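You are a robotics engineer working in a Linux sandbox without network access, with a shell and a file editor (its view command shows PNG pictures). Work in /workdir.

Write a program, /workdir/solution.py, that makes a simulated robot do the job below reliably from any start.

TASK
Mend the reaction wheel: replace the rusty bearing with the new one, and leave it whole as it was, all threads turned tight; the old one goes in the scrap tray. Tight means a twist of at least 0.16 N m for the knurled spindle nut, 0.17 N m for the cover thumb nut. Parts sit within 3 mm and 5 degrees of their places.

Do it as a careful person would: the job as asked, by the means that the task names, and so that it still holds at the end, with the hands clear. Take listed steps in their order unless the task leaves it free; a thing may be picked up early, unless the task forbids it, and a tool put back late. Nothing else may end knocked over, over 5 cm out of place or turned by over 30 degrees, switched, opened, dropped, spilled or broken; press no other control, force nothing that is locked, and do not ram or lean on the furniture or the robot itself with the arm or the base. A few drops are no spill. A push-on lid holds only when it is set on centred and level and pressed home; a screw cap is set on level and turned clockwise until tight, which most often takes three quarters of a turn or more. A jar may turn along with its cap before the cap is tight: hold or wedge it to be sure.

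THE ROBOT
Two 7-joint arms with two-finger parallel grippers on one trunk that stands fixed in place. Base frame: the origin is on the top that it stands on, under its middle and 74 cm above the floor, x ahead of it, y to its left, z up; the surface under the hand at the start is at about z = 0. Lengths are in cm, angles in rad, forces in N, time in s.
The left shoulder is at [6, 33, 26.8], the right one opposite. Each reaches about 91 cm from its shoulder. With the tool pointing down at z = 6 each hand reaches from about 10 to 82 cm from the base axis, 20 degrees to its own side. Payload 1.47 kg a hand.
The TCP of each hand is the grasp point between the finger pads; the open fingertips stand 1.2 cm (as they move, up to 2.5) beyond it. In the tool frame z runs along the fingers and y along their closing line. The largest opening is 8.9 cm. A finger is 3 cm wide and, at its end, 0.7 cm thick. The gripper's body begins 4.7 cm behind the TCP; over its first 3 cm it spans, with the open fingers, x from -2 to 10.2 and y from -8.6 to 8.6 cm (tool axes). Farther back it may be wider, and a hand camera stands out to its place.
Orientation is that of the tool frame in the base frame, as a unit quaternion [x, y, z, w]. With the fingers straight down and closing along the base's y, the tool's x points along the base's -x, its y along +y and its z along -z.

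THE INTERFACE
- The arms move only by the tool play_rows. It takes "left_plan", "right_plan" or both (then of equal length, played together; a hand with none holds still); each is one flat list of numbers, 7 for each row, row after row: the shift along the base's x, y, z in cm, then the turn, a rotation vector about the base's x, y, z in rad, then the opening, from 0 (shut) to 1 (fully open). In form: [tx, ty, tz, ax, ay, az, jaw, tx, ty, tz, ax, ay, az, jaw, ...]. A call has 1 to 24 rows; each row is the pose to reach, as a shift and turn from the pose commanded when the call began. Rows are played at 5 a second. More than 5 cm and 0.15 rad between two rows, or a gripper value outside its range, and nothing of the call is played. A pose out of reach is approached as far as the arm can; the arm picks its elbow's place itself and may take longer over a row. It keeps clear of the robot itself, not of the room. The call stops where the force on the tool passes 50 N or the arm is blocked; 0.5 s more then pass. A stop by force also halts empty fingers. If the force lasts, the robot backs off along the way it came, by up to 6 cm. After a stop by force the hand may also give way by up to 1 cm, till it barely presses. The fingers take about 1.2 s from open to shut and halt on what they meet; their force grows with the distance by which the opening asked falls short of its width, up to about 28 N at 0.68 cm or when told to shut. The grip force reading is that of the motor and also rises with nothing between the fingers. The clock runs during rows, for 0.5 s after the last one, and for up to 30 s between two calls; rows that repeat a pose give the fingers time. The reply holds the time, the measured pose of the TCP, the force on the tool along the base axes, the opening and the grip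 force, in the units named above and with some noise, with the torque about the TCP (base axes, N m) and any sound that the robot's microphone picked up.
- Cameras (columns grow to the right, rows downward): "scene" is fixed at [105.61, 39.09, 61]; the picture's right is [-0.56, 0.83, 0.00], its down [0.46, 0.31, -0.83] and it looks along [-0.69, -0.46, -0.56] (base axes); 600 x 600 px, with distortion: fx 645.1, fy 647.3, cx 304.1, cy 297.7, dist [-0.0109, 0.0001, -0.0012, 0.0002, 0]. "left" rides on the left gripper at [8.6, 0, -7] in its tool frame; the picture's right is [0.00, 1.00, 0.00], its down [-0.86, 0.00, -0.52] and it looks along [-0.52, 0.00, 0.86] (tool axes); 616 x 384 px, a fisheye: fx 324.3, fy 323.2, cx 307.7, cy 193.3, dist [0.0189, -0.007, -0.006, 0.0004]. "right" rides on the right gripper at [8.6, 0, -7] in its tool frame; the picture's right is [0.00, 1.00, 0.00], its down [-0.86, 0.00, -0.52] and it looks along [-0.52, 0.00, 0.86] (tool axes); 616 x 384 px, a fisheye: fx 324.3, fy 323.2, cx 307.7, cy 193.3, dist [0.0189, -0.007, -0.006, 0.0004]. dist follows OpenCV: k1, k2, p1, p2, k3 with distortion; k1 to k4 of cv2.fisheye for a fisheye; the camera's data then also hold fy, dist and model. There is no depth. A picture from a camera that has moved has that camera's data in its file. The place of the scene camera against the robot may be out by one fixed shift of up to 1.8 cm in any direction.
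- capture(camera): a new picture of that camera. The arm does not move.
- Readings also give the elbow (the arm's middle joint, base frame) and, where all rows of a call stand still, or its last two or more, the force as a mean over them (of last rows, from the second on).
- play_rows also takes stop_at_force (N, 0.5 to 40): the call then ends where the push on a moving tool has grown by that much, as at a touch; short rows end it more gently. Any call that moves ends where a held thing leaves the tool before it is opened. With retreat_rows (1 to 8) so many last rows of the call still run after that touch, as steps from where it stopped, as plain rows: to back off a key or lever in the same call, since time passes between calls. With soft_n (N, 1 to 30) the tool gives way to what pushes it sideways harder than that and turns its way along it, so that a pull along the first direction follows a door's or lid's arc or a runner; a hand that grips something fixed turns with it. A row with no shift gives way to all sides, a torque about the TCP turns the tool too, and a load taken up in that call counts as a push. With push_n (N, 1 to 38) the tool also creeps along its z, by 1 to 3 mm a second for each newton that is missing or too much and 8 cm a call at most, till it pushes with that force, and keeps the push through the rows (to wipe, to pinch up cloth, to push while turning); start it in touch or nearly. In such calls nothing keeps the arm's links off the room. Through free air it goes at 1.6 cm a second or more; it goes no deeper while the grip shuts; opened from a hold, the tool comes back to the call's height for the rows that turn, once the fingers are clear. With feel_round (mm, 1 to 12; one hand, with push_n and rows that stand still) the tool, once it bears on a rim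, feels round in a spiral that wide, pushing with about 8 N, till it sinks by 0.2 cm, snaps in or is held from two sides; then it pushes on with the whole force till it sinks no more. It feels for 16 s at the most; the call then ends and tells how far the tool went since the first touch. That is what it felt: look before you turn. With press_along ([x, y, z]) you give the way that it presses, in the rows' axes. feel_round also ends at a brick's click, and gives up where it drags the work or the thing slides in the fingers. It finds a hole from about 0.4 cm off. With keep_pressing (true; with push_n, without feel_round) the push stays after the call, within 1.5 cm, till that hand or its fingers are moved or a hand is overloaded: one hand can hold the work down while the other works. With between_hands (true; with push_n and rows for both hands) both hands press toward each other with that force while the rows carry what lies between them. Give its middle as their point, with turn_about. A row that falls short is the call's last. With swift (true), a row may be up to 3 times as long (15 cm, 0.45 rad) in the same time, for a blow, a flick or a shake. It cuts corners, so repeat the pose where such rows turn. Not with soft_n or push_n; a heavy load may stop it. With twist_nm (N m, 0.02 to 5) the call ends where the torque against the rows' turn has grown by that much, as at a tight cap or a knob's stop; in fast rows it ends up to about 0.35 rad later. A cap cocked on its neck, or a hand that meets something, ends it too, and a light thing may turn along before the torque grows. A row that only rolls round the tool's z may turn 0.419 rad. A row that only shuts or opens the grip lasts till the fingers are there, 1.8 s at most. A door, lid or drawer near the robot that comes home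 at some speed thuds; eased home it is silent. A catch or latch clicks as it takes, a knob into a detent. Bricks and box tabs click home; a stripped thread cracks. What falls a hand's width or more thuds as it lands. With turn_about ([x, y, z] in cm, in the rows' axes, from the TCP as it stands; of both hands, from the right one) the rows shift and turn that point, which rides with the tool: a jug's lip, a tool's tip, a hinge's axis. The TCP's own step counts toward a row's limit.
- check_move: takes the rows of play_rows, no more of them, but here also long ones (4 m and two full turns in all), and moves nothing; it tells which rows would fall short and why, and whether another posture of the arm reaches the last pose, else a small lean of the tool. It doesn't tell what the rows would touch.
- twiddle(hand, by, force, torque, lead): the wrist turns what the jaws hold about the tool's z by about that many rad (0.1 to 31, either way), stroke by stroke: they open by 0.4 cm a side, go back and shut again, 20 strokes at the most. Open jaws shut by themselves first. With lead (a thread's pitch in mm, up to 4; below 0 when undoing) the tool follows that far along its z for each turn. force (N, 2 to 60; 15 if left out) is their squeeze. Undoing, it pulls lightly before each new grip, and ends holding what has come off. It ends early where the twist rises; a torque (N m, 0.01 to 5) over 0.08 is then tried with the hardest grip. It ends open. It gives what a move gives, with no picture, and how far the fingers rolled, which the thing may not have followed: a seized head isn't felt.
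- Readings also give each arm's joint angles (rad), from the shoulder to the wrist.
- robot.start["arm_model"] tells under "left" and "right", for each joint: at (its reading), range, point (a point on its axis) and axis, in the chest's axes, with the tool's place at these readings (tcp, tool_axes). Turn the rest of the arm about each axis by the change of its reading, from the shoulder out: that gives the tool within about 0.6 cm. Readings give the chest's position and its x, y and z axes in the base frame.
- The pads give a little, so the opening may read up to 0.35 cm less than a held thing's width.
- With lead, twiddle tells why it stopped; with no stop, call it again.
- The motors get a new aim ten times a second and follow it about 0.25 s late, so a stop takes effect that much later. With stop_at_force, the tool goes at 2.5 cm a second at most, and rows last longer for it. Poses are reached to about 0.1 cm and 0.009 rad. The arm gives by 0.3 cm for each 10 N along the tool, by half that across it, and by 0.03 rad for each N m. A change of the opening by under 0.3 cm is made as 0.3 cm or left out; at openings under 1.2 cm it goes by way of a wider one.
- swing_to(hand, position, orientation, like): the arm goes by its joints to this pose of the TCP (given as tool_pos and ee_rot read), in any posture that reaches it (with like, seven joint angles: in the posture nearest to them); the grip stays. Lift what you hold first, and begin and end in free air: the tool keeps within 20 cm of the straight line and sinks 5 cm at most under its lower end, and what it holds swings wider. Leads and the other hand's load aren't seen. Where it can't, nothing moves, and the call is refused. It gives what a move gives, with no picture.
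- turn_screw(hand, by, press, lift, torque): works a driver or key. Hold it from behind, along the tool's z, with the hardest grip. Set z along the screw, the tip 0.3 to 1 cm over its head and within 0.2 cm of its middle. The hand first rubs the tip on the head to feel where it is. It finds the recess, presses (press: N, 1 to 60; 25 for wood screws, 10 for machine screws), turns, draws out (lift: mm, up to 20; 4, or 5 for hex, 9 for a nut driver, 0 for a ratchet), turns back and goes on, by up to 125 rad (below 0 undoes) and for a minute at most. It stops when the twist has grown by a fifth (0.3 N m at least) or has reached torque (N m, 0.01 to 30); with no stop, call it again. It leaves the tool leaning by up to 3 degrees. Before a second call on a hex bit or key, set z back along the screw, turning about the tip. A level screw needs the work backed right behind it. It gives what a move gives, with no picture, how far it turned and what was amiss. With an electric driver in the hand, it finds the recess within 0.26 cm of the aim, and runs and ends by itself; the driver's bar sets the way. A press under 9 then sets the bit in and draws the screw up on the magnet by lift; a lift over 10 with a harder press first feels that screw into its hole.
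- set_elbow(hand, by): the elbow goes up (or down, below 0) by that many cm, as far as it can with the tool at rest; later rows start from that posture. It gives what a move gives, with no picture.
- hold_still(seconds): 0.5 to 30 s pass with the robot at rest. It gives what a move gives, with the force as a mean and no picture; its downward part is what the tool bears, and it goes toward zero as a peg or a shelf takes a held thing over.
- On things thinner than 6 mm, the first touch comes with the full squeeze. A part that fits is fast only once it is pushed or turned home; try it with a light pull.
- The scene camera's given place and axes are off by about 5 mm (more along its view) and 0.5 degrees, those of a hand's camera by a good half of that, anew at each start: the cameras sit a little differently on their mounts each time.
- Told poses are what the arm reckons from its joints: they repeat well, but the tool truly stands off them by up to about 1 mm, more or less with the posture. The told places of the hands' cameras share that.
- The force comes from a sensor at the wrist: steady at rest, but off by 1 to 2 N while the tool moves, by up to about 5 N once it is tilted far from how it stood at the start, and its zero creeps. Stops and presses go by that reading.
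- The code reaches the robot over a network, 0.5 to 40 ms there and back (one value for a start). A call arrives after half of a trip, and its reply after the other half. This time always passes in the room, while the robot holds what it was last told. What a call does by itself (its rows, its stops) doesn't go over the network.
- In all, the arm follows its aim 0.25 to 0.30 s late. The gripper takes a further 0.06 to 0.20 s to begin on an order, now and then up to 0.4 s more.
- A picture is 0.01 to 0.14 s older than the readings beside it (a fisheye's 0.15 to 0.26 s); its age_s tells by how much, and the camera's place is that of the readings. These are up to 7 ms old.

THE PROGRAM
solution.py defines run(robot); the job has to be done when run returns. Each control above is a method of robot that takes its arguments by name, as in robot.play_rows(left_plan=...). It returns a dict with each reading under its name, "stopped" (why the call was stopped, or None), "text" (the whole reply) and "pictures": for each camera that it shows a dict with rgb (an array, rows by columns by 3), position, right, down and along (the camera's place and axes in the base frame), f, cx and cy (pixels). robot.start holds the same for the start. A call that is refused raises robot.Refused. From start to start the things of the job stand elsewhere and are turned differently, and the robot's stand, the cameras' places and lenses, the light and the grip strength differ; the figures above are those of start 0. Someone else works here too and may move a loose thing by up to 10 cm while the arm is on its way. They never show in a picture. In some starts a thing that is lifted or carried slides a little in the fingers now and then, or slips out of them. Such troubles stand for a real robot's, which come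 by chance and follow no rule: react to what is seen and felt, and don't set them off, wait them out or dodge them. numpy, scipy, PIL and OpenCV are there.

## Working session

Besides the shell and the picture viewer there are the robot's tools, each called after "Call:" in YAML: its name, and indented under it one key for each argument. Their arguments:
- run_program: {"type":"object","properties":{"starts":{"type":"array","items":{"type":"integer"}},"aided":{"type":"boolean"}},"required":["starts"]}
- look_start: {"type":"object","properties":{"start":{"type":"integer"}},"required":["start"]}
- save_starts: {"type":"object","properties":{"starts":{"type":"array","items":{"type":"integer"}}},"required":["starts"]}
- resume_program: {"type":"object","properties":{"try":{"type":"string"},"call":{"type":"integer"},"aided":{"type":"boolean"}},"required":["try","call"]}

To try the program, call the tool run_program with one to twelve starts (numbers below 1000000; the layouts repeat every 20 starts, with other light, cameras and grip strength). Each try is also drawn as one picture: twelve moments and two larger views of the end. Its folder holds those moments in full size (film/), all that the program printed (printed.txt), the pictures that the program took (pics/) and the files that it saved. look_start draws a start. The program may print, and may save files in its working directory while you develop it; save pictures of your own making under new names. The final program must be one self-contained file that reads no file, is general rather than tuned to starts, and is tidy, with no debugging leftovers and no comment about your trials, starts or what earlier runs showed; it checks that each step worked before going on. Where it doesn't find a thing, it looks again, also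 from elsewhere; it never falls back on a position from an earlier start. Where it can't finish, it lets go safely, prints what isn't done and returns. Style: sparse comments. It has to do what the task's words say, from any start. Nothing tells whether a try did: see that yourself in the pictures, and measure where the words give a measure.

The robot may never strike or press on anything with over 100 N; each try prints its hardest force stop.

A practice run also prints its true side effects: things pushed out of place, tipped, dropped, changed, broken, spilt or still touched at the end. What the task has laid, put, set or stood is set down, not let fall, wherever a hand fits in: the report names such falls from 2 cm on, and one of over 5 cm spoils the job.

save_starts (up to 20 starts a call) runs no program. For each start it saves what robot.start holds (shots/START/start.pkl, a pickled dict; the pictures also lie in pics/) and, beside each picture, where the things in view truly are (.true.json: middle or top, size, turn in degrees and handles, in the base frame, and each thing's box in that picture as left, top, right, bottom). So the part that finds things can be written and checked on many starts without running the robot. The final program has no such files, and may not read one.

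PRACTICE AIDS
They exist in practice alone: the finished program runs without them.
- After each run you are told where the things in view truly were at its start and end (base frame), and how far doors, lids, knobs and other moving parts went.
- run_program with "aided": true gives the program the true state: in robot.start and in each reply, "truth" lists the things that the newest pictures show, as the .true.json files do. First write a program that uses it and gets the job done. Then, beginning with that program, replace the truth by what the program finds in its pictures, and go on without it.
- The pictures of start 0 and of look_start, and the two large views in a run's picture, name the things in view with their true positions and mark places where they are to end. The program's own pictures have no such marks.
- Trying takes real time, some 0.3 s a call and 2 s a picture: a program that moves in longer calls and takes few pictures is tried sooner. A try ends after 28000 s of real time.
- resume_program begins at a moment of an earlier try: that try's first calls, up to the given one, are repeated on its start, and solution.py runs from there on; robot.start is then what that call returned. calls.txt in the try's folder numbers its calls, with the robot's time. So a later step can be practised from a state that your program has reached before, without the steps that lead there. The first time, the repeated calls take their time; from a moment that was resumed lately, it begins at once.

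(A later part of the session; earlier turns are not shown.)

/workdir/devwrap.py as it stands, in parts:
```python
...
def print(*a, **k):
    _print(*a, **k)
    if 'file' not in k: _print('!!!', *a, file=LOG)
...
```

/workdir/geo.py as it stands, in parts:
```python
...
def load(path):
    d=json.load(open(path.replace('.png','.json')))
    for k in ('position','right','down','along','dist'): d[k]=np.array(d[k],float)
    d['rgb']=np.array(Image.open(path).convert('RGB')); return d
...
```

Call:
resume_program:
  try: "051_start407"
  call: 803

```text
start 407: the program ran to its end; ended at 1303 s after 103 calls; force stops 0; side effects: rw nut0 is still touched; picture: runs/053_start407/film.png
truly, at the start (base frame, cm): new bearing middle [20.0, -13.2, 0.7], turned -2.0 degrees; domed wheel cover middle [8.7, -10.5, 6.9], turned 90.0 degrees; cover thumb nut middle [8.7, -17.3, 6.6], turned 90.0 degrees; cover thumb nut middle [8.7, -3.7, 6.6], turned 90.0 degrees; scrap top [11.4, 12.7, 0.4], turned -145.0 degrees; scrap tray middle [11.4, 12.7, 1.3], turned -145.0 degrees
truly, at the end (base frame, cm): new bearing middle [8.7, -10.5, 3.7], turned 30.0 degrees; domed wheel cover middle [8.8, -10.5, 6.9], turned 90.0 degrees; cover thumb nut middle [8.7, -17.3, 10.9], turned -36.0 degrees; cover thumb nut middle [8.7, -3.7, 6.6], turned 108.0 degrees; rusty bearing middle [11.6, 12.7, 1.1], turned 159.0 degrees; scrap top [11.4, 12.8, 0.4], turned -145.0 degrees; leaflet middle [-19.1, -4.0, 13.3], turned 83.0 degrees; scrap tray middle [11.4, 12.8, 1.3], turned -145.0 degrees
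no way to get the hand there
no way to get the hand there
no way to get the hand there
no way to get the hand there
no way to get the hand there
no way to get the hand there
no way to get the hand there
```

```bash
cd /workdir && cut -c1-420 runs/053_start407/log.txt | awk '!/ check /{print} / check /{c++; if (c%7==1) print}'
```

```text
seat [  8.7 -17.3   5.6] pose [23.29 -4.41  6.42] 1.031096987109361 joints [-1.501, 0.15, 2.499, 2.724, -0.171, 0.546, 0.119] elbow [  9.21 -32.99  56.39] width 2.41 home [-1.501, 0.15, 2.499, 2.724, -0.171, 0.546, 0.0]
1 1263 r  hold  [23.32 -4.37 6.39] h1.03 l0.002 F[0.0 0.6 -0.8] T[-0.10 0.02 0.01] w2.41 j0.12 e56   
joints 0 [-1.499, 0.148, 2.498, 2.723, -0.168, 0.545, 0.117]
2 check can_follow<reachable<best_pose right hand would fall short: row 3 (row 3: the arm would meet the robot's body; short by 3.5 cm and 0.0 rad; another posture of the arm reaches the last pose)
!!! no way to get the hand there
9 1264 r back_off 1  [23.32 -4.37 6.39] h1.03 l0.002 F[0.0 0.8 -0.8] T[-0.13 0.01 0.01] w2.41 j0.12 e56   
10 1268 r feel_to<back_off 17 stop_=14 [23.30 -4.37 12.89] h1.03 l0.003 F[-0.3 0.6 -0.9] T[-0.09 -0.03 0.00] w2.41 j0.19 e55   
11 1269 r  hold  [23.30 -4.38 12.87] h1.03 l0.002 F[-0.3 0.5 -1.0] T[-0.10 -0.02 0.00] w2.41 j0.19 e55   
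joints 1 [-1.574, 0.356, 2.592, 2.656, -0.251, 0.808, 0.19]
12 check can_follow<reachable<best_pose right hand would fall short: row 3 (row 3: the arm would meet the robot's body; short by 3.5 cm and 0.0 rad; another posture of the arm reaches the last pose)
!!! no way to get the hand there
19 1270 r back_off 1  [23.30 -4.38 12.88] h1.03 l0.002 F[-0.3 0.5 -1.0] T[-0.12 -0.04 0.00] w2.41 j0.19 e55   
20 1272 r reset_posture 6  [23.28 -4.42 33.86] h1.03 l0.004 F[-0.3 0.5 -0.8] T[-0.09 -0.03 0.01] w2.41 j0.23 e54   
21 swing_to reset_posture REFUSED it found no way there; nothing moved
22 swing_to reset_posture REFUSED it found no way there; nothing moved
23 swing_to reset_posture REFUSED it found no way there; nothing moved
24 swing_to reset_posture REFUSED it found no way there; nothing moved
25 1273 r  hold  [23.28 -4.32 33.92] h1.03 l0.004 F[-0.1 0.6 -1.0] T[-0.08 -0.01 0.01] w2.41 j0.23 e54   
joints 2 [-1.522, 0.55, 2.707, 2.173, -0.227, 1.482, 0.234]
26 check can_follow<reachable<best_pose right hand would fall short: row 4 (row 4: the arm would meet the robot's body; short by 3.5 cm and 0.0 rad; another posture of the arm reaches the last pose)
!!! no way to get the hand there
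33 1274 r back_off 1  [23.28 -4.32 33.92] h1.03 l0.004 F[-0.1 0.6 -1.0] T[-0.12 -0.04 0.01] w2.41 j0.23 e54   
34 1275 r reset_posture 1  [23.28 -4.32 33.92] h1.03 l0.004 F[-0.1 0.6 -1.0] T[-0.12 -0.02 0.01] w2.41 j0.23 e54   
35 swing_to reset_posture REFUSED it found no way there; nothing moved
36 swing_to reset_posture REFUSED it found no way there; nothing moved
37 swing_to reset_posture REFUSED it found no way there; nothing moved
38 swing_to reset_posture REFUSED it found no way there; nothing moved
39 1276 r  hold  [23.28 -4.32 33.92] h1.03 l0.004 F[-0.1 0.6 -1.0] T[-0.09 -0.02 0.01] w2.41 j0.23 e54   
joints 3 [-1.522, 0.55, 2.707, 2.173, -0.227, 1.482, 0.234]
40 check can_follow<reachable<best_pose right hand would fall short: row 4 (row 4: the arm would meet the robot's body; short by 3.5 cm and 0.0 rad; another posture of the arm reaches the last pose)
!!! no way to get the hand there
47 1277 r back_off 1  [23.28 -4.32 33.92] h1.03 l0.004 F[-0.1 0.6 -1.0] T[-0.07 0.01 0.01] w2.41 j0.23 e54   
48 1278 r reset_posture 1  [23.28 -4.32 33.92] h1.03 l0.004 F[-0.1 0.6 -1.0] T[-0.08 -0.02 0.01] w2.41 j0.23 e54   
49 swing_to reset_posture REFUSED it found no way there; nothing moved
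50 swing_to reset_posture REFUSED it found no way there; nothing moved
51 swing_to reset_posture REFUSED it found no way there; nothing moved
52 swing_to reset_posture REFUSED it found no way there; nothing moved
53 1279 r  hold  [23.28 -4.32 33.92] h1.03 l0.004 F[-0.1 0.6 -1.0] T[-0.11 0.00 0.01] w2.41 j0.23 e54   
joints 4 [-1.522, 0.55, 2.707, 2.173, -0.227, 1.482, 0.234]
54 check can_follow<reachable<best_pose right hand would fall short: row 4 (row 4: the arm would meet the robot's body; short by 3.5 cm and 0.0 rad; another posture of the arm reaches the last pose)
!!! no way to get the hand there
61 1280 r back_off 1  [23.28 -4.32 33.92] h1.03 l0.004 F[-0.1 0.6 -1.0] T[-0.10 0.00 0.01] w2.41 j0.23 e54   
62 1281 r reset_posture 1  [23.28 -4.32 33.92] h1.03 l0.004 F[-0.1 0.6 -1.0] T[-0.11 -0.01 0.01] w2.41 j0.23 e54   
63 swing_to reset_posture REFUSED it found no way there; nothing moved
64 swing_to reset_posture REFUSED it found no way there; nothing moved
65 swing_to reset_posture REFUSED it found no way there; nothing moved
66 swing_to reset_posture REFUSED it found no way there; nothing moved
67 1282 r  hold  [23.28 -4.32 33.92] h1.03 l0.004 F[-0.1 0.6 -1.0] T[-0.11 -0.02 0.01] w2.41 j0.23 e54   
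joints 5 [-1.522, 0.55, 2.707, 2.173, -0.227, 1.482, 0.234]
68 check can_follow<reachable<best_pose right hand would fall short: row 4 (row 4: the arm would meet the robot's body; short by 3.5 cm and 0.0 rad; another posture of the arm reaches the last pose)
!!! no way to get the hand there
75 1284 r back_off 1  [23.28 -4.32 33.92] h1.03 l0.004 F[-0.1 0.6 -1.0] T[-0.12 -0.02 0.01] w2.41 j0.23 e54   
76 1284 r reset_posture 1  [23.28 -4.32 33.92] h1.03 l0.004 F[-0.1 0.6 -1.1] T[-0.10 -0.03 0.01] w2.41 j0.23 e54   
77 swing_to reset_posture REFUSED it found no way there; nothing moved
78 swing_to reset_posture REFUSED it found no way there; nothing moved
79 swing_to reset_posture REFUSED it found no way there; nothing moved
80 swing_to reset_posture REFUSED it found no way there; nothing moved
81 1285 r  hold  [23.28 -4.32 33.92] h1.03 l0.004 F[-0.1 0.6 -1.1] T[-0.10 0.00 0.01] w2.41 j0.23 e54   
joints 6 [-1.522, 0.55, 2.707, 2.173, -0.227, 1.482, 0.234]
82 check can_follow<reachable<best_pose right hand would fall short: row 4 (row 4: the arm would meet the robot's body; short by 3.5 cm and 0.0 rad; another posture of the arm reaches the last pose)
!!! no way to get the hand there
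89 1286 r back_off 1  [23.28 -4.32 33.92] h1.03 l0.004 F[-0.1 0.6 -1.1] T[-0.10 -0.01 0.01] w2.41 j0.23 e54   
90 1287 r reset_posture 1  [23.28 -4.32 33.92] h1.03 l0.004 F[-0.1 0.6 -1.1] T[-0.10 -0.02 0.01] w2.41 j0.23 e54   
91 swing_to reset_posture REFUSED it found no way there; nothing moved
92 swing_to reset_posture REFUSED it found no way there; nothing moved
93 swing_to reset_posture REFUSED it found no way there; nothing moved
94 1292 r reset_posture swin posit=[35.83780710427267, -49.300468312542904, 36.0] like=[1.072, -0.482, -0.419, 2.185, -0.194, 1.403, 0.0] orien=[0.9689124217106447, -0.2474039592545229, 0.0, 0.0] [35.86 -49.33 35.94] h-0.50 l0.003 F[-0.3 0.6 -0.9] T[-0.10 -0.04 0.00] w2.41 j0.50 e51   
95 1294 r  hold  [35.87 -49.30 35.98] h-0.50 l0.003 F[-0.3 0.5 -1.0] T[-0.08 -0.05 0.01] w2.41 j0.50 e51   
joints 7 [0.634, -0.73, -0.74, 2.072, -0.468, 1.648, 0.499]
98 1299 r travel<over_thread 24  [8.73 -17.32 12.79] h1.40 l0.003 F[-0.1 0.1 -1.0] T[-0.03 0.06 0.00] w2.41 j0.20 e39   
99 1301 r travel<over_thread 6  [8.73 -17.32 12.79] h1.40 l0.003 F[0.3 0.2 -0.9] T[-0.08 0.05 0.00] w2.41 j0.20 e39   
100 1302 r tend_elbow<over_thread set_ by=-15.309999999999999 [8.69 -17.30 12.82] h1.40 l0.003 F[-0.2 0.3 -1.1] T[-0.05 -0.01 0.00] w2.41 j0.86 e23   
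102 check can_follow<over_thread right hand would fall short: row 12 (row 12: the arm would meet the robot's body; short by 0.0 cm and 0.314 rad; no clear posture reaches the last pose from here; it does with the tool turned by [-0.227, -0.122, 0.0] rad about the base axes)
ends [np.float64(-0.2395122635458593), np.float64(3.815487736454141)]
END calls 103 real 78 cpu 3
```

```bash
cd /workdir && cat > t50.py <<'E'
import pickle, numpy as np
from scipy.spatial.transform import Rotation as R
from scipy.optimize import least_squares
np.set_printoptions(precision=2, suppress=True, linewidth=200)
s = pickle.load(open('shots/7/start.pkl','rb'))
m = s['arm_model']['right']
for k,v in m.items(): print(k, v)
E
python3 t50.py; grep -n "reset_posture\|\.home\|\.bend" src/*.py; grep -h "swin" runs/0[3-5]*/log.txt | cut -c1-60 | awk '{print $2,$3,$4,$5}' | sed 's/^[0-9]* //' | sort | uniq -c
```

```text
at [-1.01456, -0.6175, 0.52098, 2.14309, 0.29269, 1.55142, 2.55918]
range [[-3.05433, 3.05433], [-2.02458, 2.05949], [-3.05433, 3.05433], [-0.05236, 3.15905], [-3.05433, 3.05433], [-1.65806, 3.10669], [-3.05433, 3.05433]]
point [[6.0, -33.0, 0.0], [6.0, -33.0, 0.0], [-2.96, -18.59, 23.89], [1.22, -20.37, 26.53], [31.16, -37.42, 33.28], [31.16, -37.42, 33.28], [37.51, -41.6, 23.58]]
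axis [[0.0, 0.0, 1.0], [0.8492, 0.528, 0.0], [-0.3057, 0.4917, 0.8153], [0.5223, 0.8026, -0.2882], [0.8348, -0.5502, -0.0194], [0.5503, 0.835, 0.0002], [0.0001, 0.0002, -1.0]]
slides [False, False, False, False, False, False, False]
tcp [37.51, -41.6, 8.6]
tool_axes [[-1.0, 0.0003, -0.0001], [0.0003, 1.0, 0.0002], [0.0001, 0.0002, -1.0]]
src/e_arm.py:186:        self.home = [*robot.start[f"{name}_joint angles"][:6], 0.0]
src/e_arm.py:197:        self.bend, self.roll = value("joint angles")[5], self.side * value("joint angles")[6]
src/e_arm.py:322:    def reset_posture(self):
src/e_arm.py:330:                self.read(self.robot.swing_to(hand=self.name, position=goal.place.tolist(), like=self.home,
src/g_job.py:51:        if arm.bend < 0:
src/g_job.py:52:            arm.reset_posture()
src/g_job.py:880:                    self.arm.reset_posture()
      9 l reset_posture swin
      1 l reset_posture<straighten<check swin
     10 r reset_posture swin
      1 r reset_posture<straighten<check swin
     25 swing_to reset_posture REFUSED it
     15 swing_to reset_posture<straighten<back_ REFUSED it
      1 swing_to reset_posture<straighten<draw_ REFUSED it
```

```bash
cd /workdir && cat > t50.py <<'E'
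import pickle, numpy as np
from scipy.spatial.transform import Rotation as R
from scipy.optimize import least_squares
np.set_printoptions(precision=2, suppress=True, linewidth=200)
s = pickle.load(open('shots/7/start.pkl','rb'))
m = s['arm_model']['right']
def fk(q):
    p=np.array(m['tcp']); A=np.array(m['tool_axes']).T
    for i in range(6,-1,-1):
        r=R.from_rotvec(np.array(m['axis'][i])*(q[i]-m['at'][i])).as_matrix(); o=np.array(m['point'][i])
        p=o+r@(p-o); A=r@A
    return p+[0,0,26.8],A
if __name__=='__main__':
  for j4 in np.arange(1.2,2.8,0.15):
    r=least_squares(lambda x: fk([0,0,0,j4,0,x[0],0])[1][:,2]-[0,0,-1],[1.4])
    p,A=fk([0,0,0,j4,0,r.x[0],0]); 
    r2=least_squares(lambda x: fk([-3.05,0,3.05,j4,0,x[0],0])[1][:,2]-[0,0,-1],[1.4])
    print('j4 %.2f j6 %.2f'%(j4,r.x[0]),p-[6,-33,0], fk([-3.05,0,3.05,j4,0,r2.x[0],0])[0]-[6,-33,0])
  print(fk([-1.522, 0.55, 2.707, 2.173, -0.227, 1.482, 0.234])[0])
E
python3 t50.py; grep -h "swin" runs/0[3-5]*/log.txt | cut -c1-330 | tail -n 70 | grep -v "^[0-9]* swing_to" ; grep -l "swing_to.*REFUSED" runs/0[3-5]*/log.txt
```

```text
j4 1.20 j6 1.94 [41.96  0.01 51.05] [41.97  0.   51.05]
j4 1.35 j6 1.79 [44.57  0.01 46.48] [44.58  0.   46.48]
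j4 1.50 j6 1.64 [46.47  0.01 41.57] [46.47  0.   41.57]
j4 1.65 j6 1.49 [47.6   0.01 36.44] [47.61  0.   36.43]
j4 1.80 j6 1.34 [47.96  0.01 31.19] [47.97  0.   31.18]
j4 1.95 j6 1.19 [47.53  0.01 25.94] [47.54  0.   25.94]
j4 2.10 j6 1.04 [46.33  0.01 20.82] [46.33  0.01 20.82]
j4 2.25 j6 0.89 [44.37  0.01 15.94] [44.37  0.01 15.94]
j4 2.40 j6 0.74 [41.7   0.01 11.4 ] [41.7   0.01 11.4 ]
j4 2.55 j6 0.59 [38.38  0.01  7.32] [38.39  0.01  7.32]
j4 2.70 j6 0.44 [34.49  0.01  3.77] [34.5   0.01  3.77]
[23.27 -4.34 33.93]
408 630 r reset_posture<straighten<check swin posit=[31.773985000263743, -17.647420503179944, 36.0] like=[1.035, -0.185, -0.517, 2.042, -0.096, 1.26, 0.0] orien=[0.9641402474075347, 0.26539326164945787, 0.0, 0.0] [31.75 -17.70 35.97] h0.54 l0.004 F[0.4 0.8 0.4] T[-0.13 0.07 0.00] w5.17 j0.08 e53   
147 1082 r reset_posture swin posit=[46.0, -33.0, 36.0] like=[-1.038, -0.415, 0.485, 2.124, 0.192, 1.393, 0.0] orien=[1.0, 0.0, 0.0, 0.0] [45.95 -33.00 35.95] h0.00 l0.003 F[0.9 -0.9 -0.8] T[0.15 0.14 0.00] w2.73 j-0.20 e55   
633 1023 r reset_posture swin posit=[13.500000000000004, 0.09000000000000341, 36.0] like=[-1.175, -0.396, 0.628, 2.126, 0.234, 1.347, 0.0] orien=[0.7813602938197153, 0.6240801961622947, 0.0, 0.0] [13.51 0.15 35.93] h1.34 l0.003 F[0.0 -0.2 -0.5] T[0.02 0.01 -0.01] w8.84 j-0.85 e42   
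664 1083 r reset_posture swin posit=[13.500000000000004, -0.03999999999999915, 36.0] like=[-1.175, -0.396, 0.628, 2.126, 0.234, 1.347, 0.0] orien=[0.7816254948071018, 0.6237480147203303, 0.0, 0.0] [13.54 -0.00 36.02] h1.35 l0.006 F[0.5 0.3 -0.2] T[-0.02 0.09 -0.01] w8.84 j-0.85 e42   
695 1144 r reset_posture swin posit=[13.4, 0.00999999999999801, 36.0] like=[-1.175, -0.396, 0.628, 2.126, 0.234, 1.347, 0.0] orien=[0.7806232850499049, 0.6250018294676383, 0.0, 0.0] [13.46 -0.00 35.98] h1.35 l0.003 F[0.5 0.0 -0.5] T[0.01 0.09 0.00] w8.84 j-0.86 e42   
726 1202 r reset_posture swin posit=[13.419999999999998, 0.10999999999999943, 36.0] like=[-1.175, -0.396, 0.628, 2.126, 0.234, 1.347, 0.0] orien=[0.7806015594765934, 0.6250289636030562, 0.0, 0.0] [13.38 0.15 35.99] h1.35 l0.003 F[0.3 -0.1 -0.3] T[0.01 0.04 0.00] w8.84 j-0.85 e42   
757 1261 r reset_posture swin posit=[13.52, 0.03999999999999915, 36.0] like=[-1.175, -0.396, 0.628, 2.126, 0.234, 1.347, 0.0] orien=[0.7816416137769461, 0.6237278153266627, 0.0, 0.0] [13.54 0.03 35.97] h1.35 l0.002 F[0.8 -0.2 -0.5] T[0.02 0.11 -0.01] w8.84 j-0.85 e42   
788 1318 r reset_posture swin posit=[13.529999999999998, 0.07000000000000028, 36.0] like=[-1.175, -0.396, 0.628, 2.126, 0.234, 1.347, 0.0] orien=[0.7816700515970991, 0.6236921760261135, 0.0, 0.0] [13.53 0.04 35.98] h1.34 l0.002 F[0.3 -0.2 -0.7] T[0.03 0.06 -0.01] w8.84 j-0.85 e42   
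819 1375 r reset_posture swin posit=[13.490000000000002, 0.03999999999999915, 36.0] like=[-1.175, -0.396, 0.628, 2.126, 0.234, 1.347, 0.0] orien=[0.7813722652672762, 0.6240652073870849, 0.0, 0.0] [13.50 0.06 36.01] h1.35 l0.003 F[0.4 -0.2 -0.5] T[0.04 0.06 0.00] w8.84 j-0.86 e42   
850 1438 r reset_posture swin posit=[13.499999999999998, 0.03999999999999915, 36.0] like=[-1.175, -0.396, 0.628, 2.126, 0.234, 1.347, 0.0] orien=[0.7814620760261692, 0.6239527415861476, 0.0, 0.0] [13.53 0.11 36.04] h1.35 l0.002 F[0.2 0.2 -0.5] T[-0.02 0.04 0.00] w8.84 j-0.85 e42   
525 803 l reset_posture swin posit=[30.109999999999996, 13.75, 36.0] like=[-0.648, -0.417, 0.398, 2.175, 0.161, 1.358, 0.0] orien=[0.9437873882258876, -0.33055312103466483, 0.0, 0.0] [30.11 13.73 36.02] h-0.67 l0.002 F[0.2 -0.3 1.1] T[0.03 0.03 0.02] w2.67 j-0.43 e51   
565 865 l reset_posture swin posit=[30.91, 13.8, 36.0] like=[-0.648, -0.417, 0.398, 2.175, 0.161, 1.358, 0.0] orien=[0.9465813798378899, -0.3224650234431581, 0.0, 0.0] [30.92 13.81 35.96] h-0.65 l0.003 F[0.2 0.0 2.2] T[-0.02 0.03 0.01] w2.38 j-0.41 e51   
605 928 l reset_posture swin posit=[30.940000000000005, 14.05, 36.0] like=[-0.648, -0.417, 0.398, 2.175, 0.161, 1.358, 0.0] orien=[0.9476892585424143, -0.3191944066604693, 0.0, 0.0] [30.93 14.06 35.96] h-0.65 l0.003 F[0.0 0.0 1.8] T[0.00 0.00 0.00] w2.38 j-0.41 e51   
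645 992 l reset_posture swin posit=[31.020000000000003, 13.560000000000002, 36.0] like=[-0.648, -0.417, 0.398, 2.175, 0.161, 1.358, 0.0] orien=[0.9459540208208786, -0.3243007716500419, 0.0, 0.0] [30.98 13.55 36.03] h-0.66 l0.002 F[-0.1 0.0 1.4] T[-0.02 -0.02 0.00] w2.57 j-0.42 e51   
685 1056 l reset_posture swin posit=[29.81, 13.490000000000002, 36.0] like=[-0.648, -0.417, 0.398, 2.175, 0.161, 1.358, 0.0] orien=[0.9416724282058376, -0.336530887077132, 0.0, 0.0] [29.79 13.48 35.97] h-0.69 l0.002 F[0.4 0.5 1.6] T[-0.11 0.06 0.00] w2.57 j-0.43 e51   
725 1120 l reset_posture swin posit=[30.89, 12.91, 36.0] like=[-0.648, -0.417, 0.398, 2.175, 0.161, 1.358, 0.0] orien=[0.9429069030979599, -0.3330564097720002, 0.0, 0.0] [30.85 12.94 36.03] h-0.67 l0.002 F[0.2 0.2 1.6] T[-0.05 0.03 0.01] w2.38 j-0.42 e51   
765 1182 l reset_posture swin posit=[30.6, 12.919999999999998, 36.0] like=[-0.648, -0.417, 0.398, 2.175, 0.161, 1.358, 0.0] orien=[0.9419889559555911, -0.3356438690899855, 0.0, 0.0] [30.56 12.91 35.98] h-0.68 l0.002 F[0.0 0.0 1.3] T[-0.02 -0.01 0.00] w2.57 j-0.43 e51   
806 1247 l reset_posture swin posit=[29.74, 13.16, 36.0] like=[-0.648, -0.417, 0.398, 2.175, 0.161, 1.358, 0.0] orien=[0.9400318471759276, -0.34108668442935985, 0.0, 0.0] [29.72 13.17 36.03] h-0.70 l0.004 F[0.3 -0.1 1.5] T[0.00 0.03 -0.01] w2.51 j-0.45 e51   
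845 1306 l reset_posture swin posit=[30.16, 12.79, 36.0] like=[-0.648, -0.417, 0.398, 2.175, 0.161, 1.358, 0.0] orien=[0.9399528963207315, -0.3413041937894524, 0.0, 0.0] [30.13 12.75 35.99] h-0.69 l0.004 F[0.2 -0.3 1.5] T[0.02 0.03 -0.01] w2.87 j-0.43 e51   
56 779 l reset_posture<straighten<check swin posit=[49.61, 38.0, 36.0] like=[-0.648, -0.417, 0.398, 2.175, 0.161, 1.358, 0.0] orien=[0.998371545917047, 0.05704608928932358, 0.0, 0.0] [49.60 37.97 36.02] h0.11 l0.004 F[0.0 0.4 1.6] T[-0.07 0.00 0.01] w4.92 j-0.02 e56   
94 1292 r reset_posture swin posit=[35.83780710427267, -49.300468312542904, 36.0] like=[1.072, -0.482, -0.419, 2.185, -0.194, 1.403, 0.0] orien=[0.9689124217106447, -0.2474039592545229, 0.0, 0.0] [35.86 -49.33 35.94] h-0.50 l0.003 F[-0.3 0.6 -0.9] T[-0.10 -0.04 0.00] w2.41 j0.50 e51   
runs/041_start332/log.txt
runs/045_start327/log.txt
runs/046_start350/log.txt
runs/053_start407/log.txt
```

```bash
cd /workdir && ls runs | tail -n 8; grep -n "STEP\|!!!" runs/052_start421/log.txt | cut -c1-120; awk '/STEP put_on thumb/{c++} c>=1' runs/052_start421/log.txt | grep -v "roll_back\|^[0-9]* [0-9]* . screw_on\|tighten" | cut -c1-250 | head -n 130
```

```text
051_start410
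051_start411
051_start421
051_start432
052_start407
052_start410
052_start421
053_start407
38:=== STEP put_aside thumb nut call 54 real 69 cpu 13
80:=== STEP put_aside thumb nut call 99 real 174 cpu 14
118:=== STEP put_aside cover call 140 real 277 cpu 15
140:=== STEP put_aside spindle nut call 163 real 305 cpu 17
177:=== STEP put_aside flywheel call 203 real 384 cpu 18
197:=== STEP scrap rusty bearing call 224 real 407 cpu 19
216:=== STEP put_on new bearing call 249 real 435 cpu 22
243:=== STEP put_on flywheel call 278 real 465 cpu 23
266:=== STEP put_on spindle nut call 303 real 492 cpu 24
313:!!! the spindle nut does not catch its thread
381:=== STEP put_on cover call 426 real 719 cpu 27
402:=== STEP put_on thumb nut call 449 real 749 cpu 30
453:=== STEP put_on thumb nut call 504 real 861 cpu 31
511:=== STEP put_on thumb nut call 566 real 989 cpu 32
527:!!! The wheel is mended and the rusty bearing lies in the tray.
=== STEP put_on thumb nut call 449 real 749 cpu 30
452 809 l travel<pick_up<hold_well<put_o 11  [34.77 38.32 9.95] h0.19 l0.002 F[0.1 -0.7 -0.3] T[0.10 -0.02 0.01] w6.11 j0.02 e55   
453 810 l set_opening<open_hand<pick_up< 1  [34.77 38.32 9.94] h0.19 l0.002 F[-0.2 -0.7 0.0] T[0.11 -0.03 0.00] w7.03 j0.02 e55   
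454 811 l pause<pick_up<hold_well<put_on hold  [34.77 38.32 9.94] h0.19 l0.002 F[-0.2 -0.7 0.0] T[0.09 -0.05 0.00] w7.03 j0.02 e55   
   sight thumb nut shot 44 span 1.5 at [34.81 38.33 0.00] yaw -0.0 sup 0.71 n 55 err [0.21 0.13 0.00] yaw 156.0 tilt 0
456 812 l set_opening<open_hand<pick_up< 1  [34.77 38.32 9.94] h0.19 l0.002 F[-0.2 -0.7 -0.0] T[0.09 -0.03 0.00] w4.52 j0.02 e55   
457 814 l settle<come_down<pick_up<hold_ 3  [34.77 38.31 5.76] h0.18 l0.002 F[-0.3 -0.8 -0.1] T[0.12 -0.05 0.01] w4.52 j0.02 e56   
458 815 l feel_to<come_down<pick_up<hold 7 stop_=7 [34.81 38.33 2.90] h0.19 l0.003 F[-0.2 -0.9 -0.2] T[0.12 -0.02 0.00] w4.52 j0.01 e56   
459 817 l close_on<pick_up<hold_well<put 2  [34.79 38.33 2.99] h0.19 l0.002 F[-0.3 -0.7 -0.1] T[0.08 -0.04 0.00] w2.38 j0.01 e56   
460 818 l lift<pick_up<hold_well<put_on 2  [34.79 38.34 6.39] h0.18 l0.000 F[-0.2 -0.9 -0.4] T[0.13 -0.03 0.00] w2.38 j0.02 e56   
463 821 l travel<over_thread<start_threa 9  [34.49 25.48 12.80] h-0.25 l0.002 F[-0.2 -0.8 -0.3] T[0.11 -0.02 0.00] w2.38 j-0.05 e55   
466 826 l start_thread<screw_on<put_on 22  [34.49 25.50 12.77] h2.29 l0.003 F[-0.2 -0.9 -0.2] T[0.13 0.00 0.00] w2.38 j2.24 e54   
467 827 l pause<check_load<confirm_load< hold  [34.48 25.50 12.77] h2.29 l0.003 F[-0.2 -0.9 -0.2] T[0.12 -0.02 -0.01] w2.38 j2.24 e54   
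   held thumb nut offset [0.03 0.00 2.99] err [-0.05 -0.08 -0.02] yaw -84.0 tilt 0
   check_load True shot 45 [0.03 0.00 2.99] lean 0.000 err [-0.05 -0.08 -0.02] yaw -84.0 tilt 0
469 828 l settle<start_thread<screw_on<p 3  [34.48 25.46 10.17] h2.29 l0.003 F[-0.1 -0.6 -0.1] T[0.10 -0.01 0.00] w2.38 j2.24 e54   
470 830 l feel_to<start_thread<screw_on< 11 stop_=3 [34.48 25.42 9.80] h2.29 l0.003 F[-0.6 -0.8 0.3] T[0.09 -0.02 0.00] w2.38 j2.25 e55 STOP stopped in row 6 (left hand): the force on the tool changed   
471 833 l feel_for_hole<start_thread<scr 2 push_=6 feel_=4 [34.35 25.37 9.17] h2.29 l0.003 F[-2.3 -1.6 4.3] T[0.12 -0.05 -0.01] w2.38 j2.25 e55 STOP stopped in row 2 (left hand): it sank and bears again, or is  {'the left tool went since the first to
472 835 l start_thread<screw_on<put_on 18 push_=4 twist=0.12 [34.48 25.41 9.12] h0.66 l0.002 F[0.7 -0.6 0.2] T[0.12 0.00 0.02] w2.38 j0.78 e55 STOP stopped in row 9 (left hand): the torque grew by the amount   
473 836 l start_thread<screw_on<put_on 1  [34.48 25.41 9.12] h0.66 l0.002 F[1.4 -1.2 -2.7] T[0.12 -0.02 0.01] w2.38 j0.78 e55   
474 837 l feel_to<start_thread<screw_on< 7 stop_=5 [34.48 25.41 9.12] h0.66 l0.002 F[0.0 -0.8 -0.3] T[0.12 0.00 0.01] w2.38 j0.78 e55 STOP stopped in row 2 (left hand): the force on the tool changed   
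501 922 l set_opening<let_go<screw_on<pu 1  [34.53 25.38 8.53] h-0.07 l0.002 F[-0.1 -0.4 -0.1] T[0.07 -0.01 0.00] w4.72 j0.13 e56   
502 924 l let_go<screw_on<put_on 7  [34.50 25.37 15.56] h-0.07 l0.002 F[-0.4 -0.5 0.1] T[0.10 -0.03 0.00] w4.72 j0.12 e54   
503 925 l pause<check_seat<put_on hold  [34.49 25.37 15.54] h-0.07 l0.002 F[-0.3 -0.5 0.1] T[0.07 -0.05 -0.01] w4.72 j0.12 e54   
   seat ok thumb nut err [0.10 -0.05 0.00] yaw -109.0 tilt 0
=== STEP put_on thumb nut call 504 real 861 cpu 31
507 928 l travel<pick_up<hold_well<put_o 8  [41.38 32.30 10.01] h-0.03 l0.003 F[0.3 -0.6 -0.2] T[0.11 -0.02 0.00] w4.72 j-0.01 e56   
508 929 l set_opening<open_hand<pick_up< 1  [41.38 32.30 10.02] h-0.02 l0.002 F[-0.2 -0.5 -0.1] T[0.05 0.00 -0.01] w7.03 j-0.01 e56   
509 930 l pause<pick_up<hold_well<put_on hold  [41.38 32.30 10.02] h-0.02 l0.002 F[-0.2 -0.5 -0.1] T[0.07 -0.04 0.00] w7.03 j-0.01 e56   
   sight thumb nut shot 47 span 1.5 at [41.38 32.33 -0.00] yaw 0.0 sup 0.66 n 55 err [0.18 0.03 -0.00] yaw 63.0 tilt 0
511 931 l set_opening<open_hand<pick_up< 1  [41.38 32.30 10.01] h-0.02 l0.003 F[-0.2 -0.5 -0.1] T[0.07 -0.06 0.00] w4.52 j-0.01 e56   
512 932 l settle<come_down<pick_up<hold_ 3  [41.36 32.38 5.79] h-0.02 l0.003 F[-0.3 -0.5 0.0] T[0.08 -0.03 0.00] w4.52 j-0.01 e56   
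513 934 l feel_to<come_down<pick_up<hold 7 stop_=7 [41.38 32.36 3.01] h-0.02 l0.004 F[-0.1 -0.9 0.1] T[0.12 0.00 0.00] w4.52 j-0.01 e55   
514 936 l close_on<pick_up<hold_well<put 2  [41.38 32.36 3.01] h-0.02 l0.004 F[-0.2 -0.7 0.0] T[0.11 -0.01 0.01] w2.41 j-0.01 e55   
515 937 l lift<pick_up<hold_well<put_on 2  [41.35 32.38 6.40] h-0.02 l0.002 F[-0.1 -0.6 -0.3] T[0.08 -0.02 0.00] w2.41 j-0.01 e56   
518 941 l travel<over_thread<start_threa 15  [24.80 15.95 12.90] h-0.73 l0.002 F[-0.1 -0.5 0.0] T[0.08 -0.01 0.00] w2.38 j-0.16 e52   
521 946 l start_thread<screw_on<put_on 23  [24.79 15.90 12.86] h1.92 l0.004 F[-0.3 -0.6 -0.2] T[0.07 -0.02 0.00] w2.31 j2.13 e48   
522 947 l pause<check_load<confirm_load< hold  [24.78 15.90 12.85] h1.92 l0.004 F[-0.2 -0.5 -0.1] T[0.07 -0.04 -0.01] w2.31 j2.13 e48   
   held thumb nut offset [0.01 0.00 3.01] err [-0.12 0.02 0.14] yaw -172.0 tilt 1
   check_load True shot 48 [0.01 0.00 3.01] lean 0.000 err [-0.12 0.02 0.14] yaw -172.0 tilt 1
524 948 l settle<start_thread<screw_on<p 3  [24.72 15.93 10.19] h1.92 l0.002 F[-0.1 -0.6 -0.1] T[0.08 -0.01 0.00] w2.31 j2.11 e49   
525 949 l settle<start_thread<screw_on<p 2  [24.88 15.89 10.21] h1.93 l0.002 F[-0.2 -0.4 -0.4] T[0.05 -0.03 -0.01] w2.31 j2.12 e49   
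526 950 l settle<start_thread<screw_on<p 2  [24.88 15.90 10.20] h1.93 l0.002 F[-0.1 -0.4 0.0] T[0.06 -0.01 0.00] w2.31 j2.12 e49   
527 951 l settle<start_thread<screw_on<p 2  [24.77 15.95 10.29] h1.92 l0.004 F[-0.3 -0.7 -0.1] T[0.10 -0.03 0.00] w2.31 j2.11 e49   
528 952 l settle<start_thread<screw_on<p 2  [24.75 15.96 10.18] h1.93 l0.009 F[-0.2 -0.5 -0.1] T[0.07 -0.02 0.00] w2.31 j2.11 e49   
529 953 l settle<start_thread<screw_on<p 2  [24.77 15.85 10.17] h1.92 l0.003 F[-0.1 -0.7 -0.2] T[0.09 0.00 0.00] w2.31 j2.12 e49   
530 954 l feel_to<start_thread<screw_on< 11 stop_=3 [24.75 15.84 9.93] h1.92 l0.003 F[-0.6 -0.5 0.1] T[0.05 0.03 0.00] w2.31 j2.11 e49 STOP stopped in row 4 (left hand): the force on the tool changed   
531 957 l feel_for_hole<start_thread<scr 2 push_=6 feel_=4 [24.61 15.77 9.29] h1.92 l0.006 F[-2.0 -0.3 4.6] T[0.06 -0.04 0.00] w2.31 j2.12 e50 STOP stopped in row 2 (left hand): it sank and bears again, or is  {'the left tool went since the first tou
532 959 l start_thread<screw_on<put_on 18 push_=4 twist=0.12 [24.73 15.81 9.28] h1.22 l0.002 F[-0.4 -0.4 0.3] T[0.08 -0.02 0.02] w2.31 j1.51 e51 STOP stopped in row 5 (left hand): the torque grew by the amount   
533 960 l start_thread<screw_on<put_on 1  [24.73 15.81 9.28] h1.22 l0.002 F[0.7 -1.4 -2.9] T[0.07 -0.03 0.02] w2.31 j1.51 e51   
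534 961 l feel_to<start_thread<screw_on< 7 stop_=5 [24.73 15.81 9.28] h1.22 l0.002 F[-0.2 -0.6 -0.5] T[0.10 -0.01 0.02] w2.31 j1.51 e51 STOP stopped in row 3 (left hand): the force on the tool changed   
563 1061 l set_opening<let_go<screw_on<pu 1  [24.71 15.74 8.47] h-0.53 l0.003 F[0.1 -0.6 0.2] T[0.09 0.01 -0.01] w4.72 j0.01 e54   
564 1063 l let_go<screw_on<put_on 7  [24.68 15.77 15.51] h-0.53 l0.004 F[-0.1 -0.5 0.2] T[0.08 0.01 0.00] w4.72 j0.01 e51   
565 1064 l pause<check_seat<put_on hold  [24.68 15.76 15.50] h-0.53 l0.004 F[0.0 -0.5 0.1] T[0.09 0.00 0.00] w4.72 j0.01 e51   
   seat ok thumb nut err [0.10 0.12 0.00] yaw 165.0 tilt 0
=== STEP put_on thumb nut call 566 real 989 cpu 32
567 1065 l set_opening<open_hand<screw_on 1  [24.68 15.76 15.49] h-0.53 l0.004 F[-0.0 -0.6 0.2] T[0.07 0.00 -0.01] w3.53 j0.01 e51   
570 1067 l travel<over_thread<screw_on<pu 8  [34.45 25.45 12.59] h-0.26 l0.006 F[0.3 -0.5 -0.2] T[0.05 0.02 0.00] w3.53 j-0.06 e55   
573 1068 l settle<come_down<screw_on<put_ 2  [34.47 25.45 11.32] h-0.26 l0.006 F[0.1 -0.5 0.1] T[0.06 0.03 0.00] w3.53 j-0.06 e55   
574 1069 l settle<come_down<screw_on<put_ 2  [34.48 25.45 11.32] h-0.26 l0.004 F[-0.1 -0.3 0.1] T[0.04 -0.01 0.00] w3.53 j-0.07 e55   
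575 1071 l feel_to<come_down<screw_on<put 7 stop_=7 [34.54 25.45 8.52] h-0.25 l0.004 F[-0.2 -0.6 0.2] T[0.07 -0.02 0.00] w3.53 j-0.06 e56   
580 1103 l set_opening<let_go<screw_on<pu 1  [34.50 25.39 8.49] h-0.09 l0.002 F[0.0 -0.6 0.2] T[0.07 0.00 0.00] w4.72 j0.10 e56   
581 1105 l let_go<screw_on<put_on 7  [34.50 25.40 15.47] h-0.09 l0.003 F[-0.0 -0.3 0.2] T[0.05 0.02 0.00] w4.72 j0.10 e54   
582 1106 l pause<check_seat<put_on hold  [34.49 25.39 15.46] h-0.09 l0.002 F[0.1 -0.4 0.1] T[0.05 0.03 0.00] w4.72 j0.10 e54   
   seat ok thumb nut err [0.10 -0.05 0.00] yaw -109.0 tilt 0
584 1107 l back_off<withdraw 1  [34.50 25.39 15.46] h-0.09 l0.002 F[0.0 -0.4 0.0] T[0.03 0.00 0.00] w4.72 j0.10 e54   
586 1111 l travel<<lambda><withdraw 16  [28.91 52.32 37.97] h0.70 l0.004 F[-0.1 0.1 0.1] T[0.05 0.01 0.00] w4.72 j0.19 e53   
!!! The wheel is mended and the rusty bearing lies in the tray.
END calls 586 real 1028 cpu 32
```

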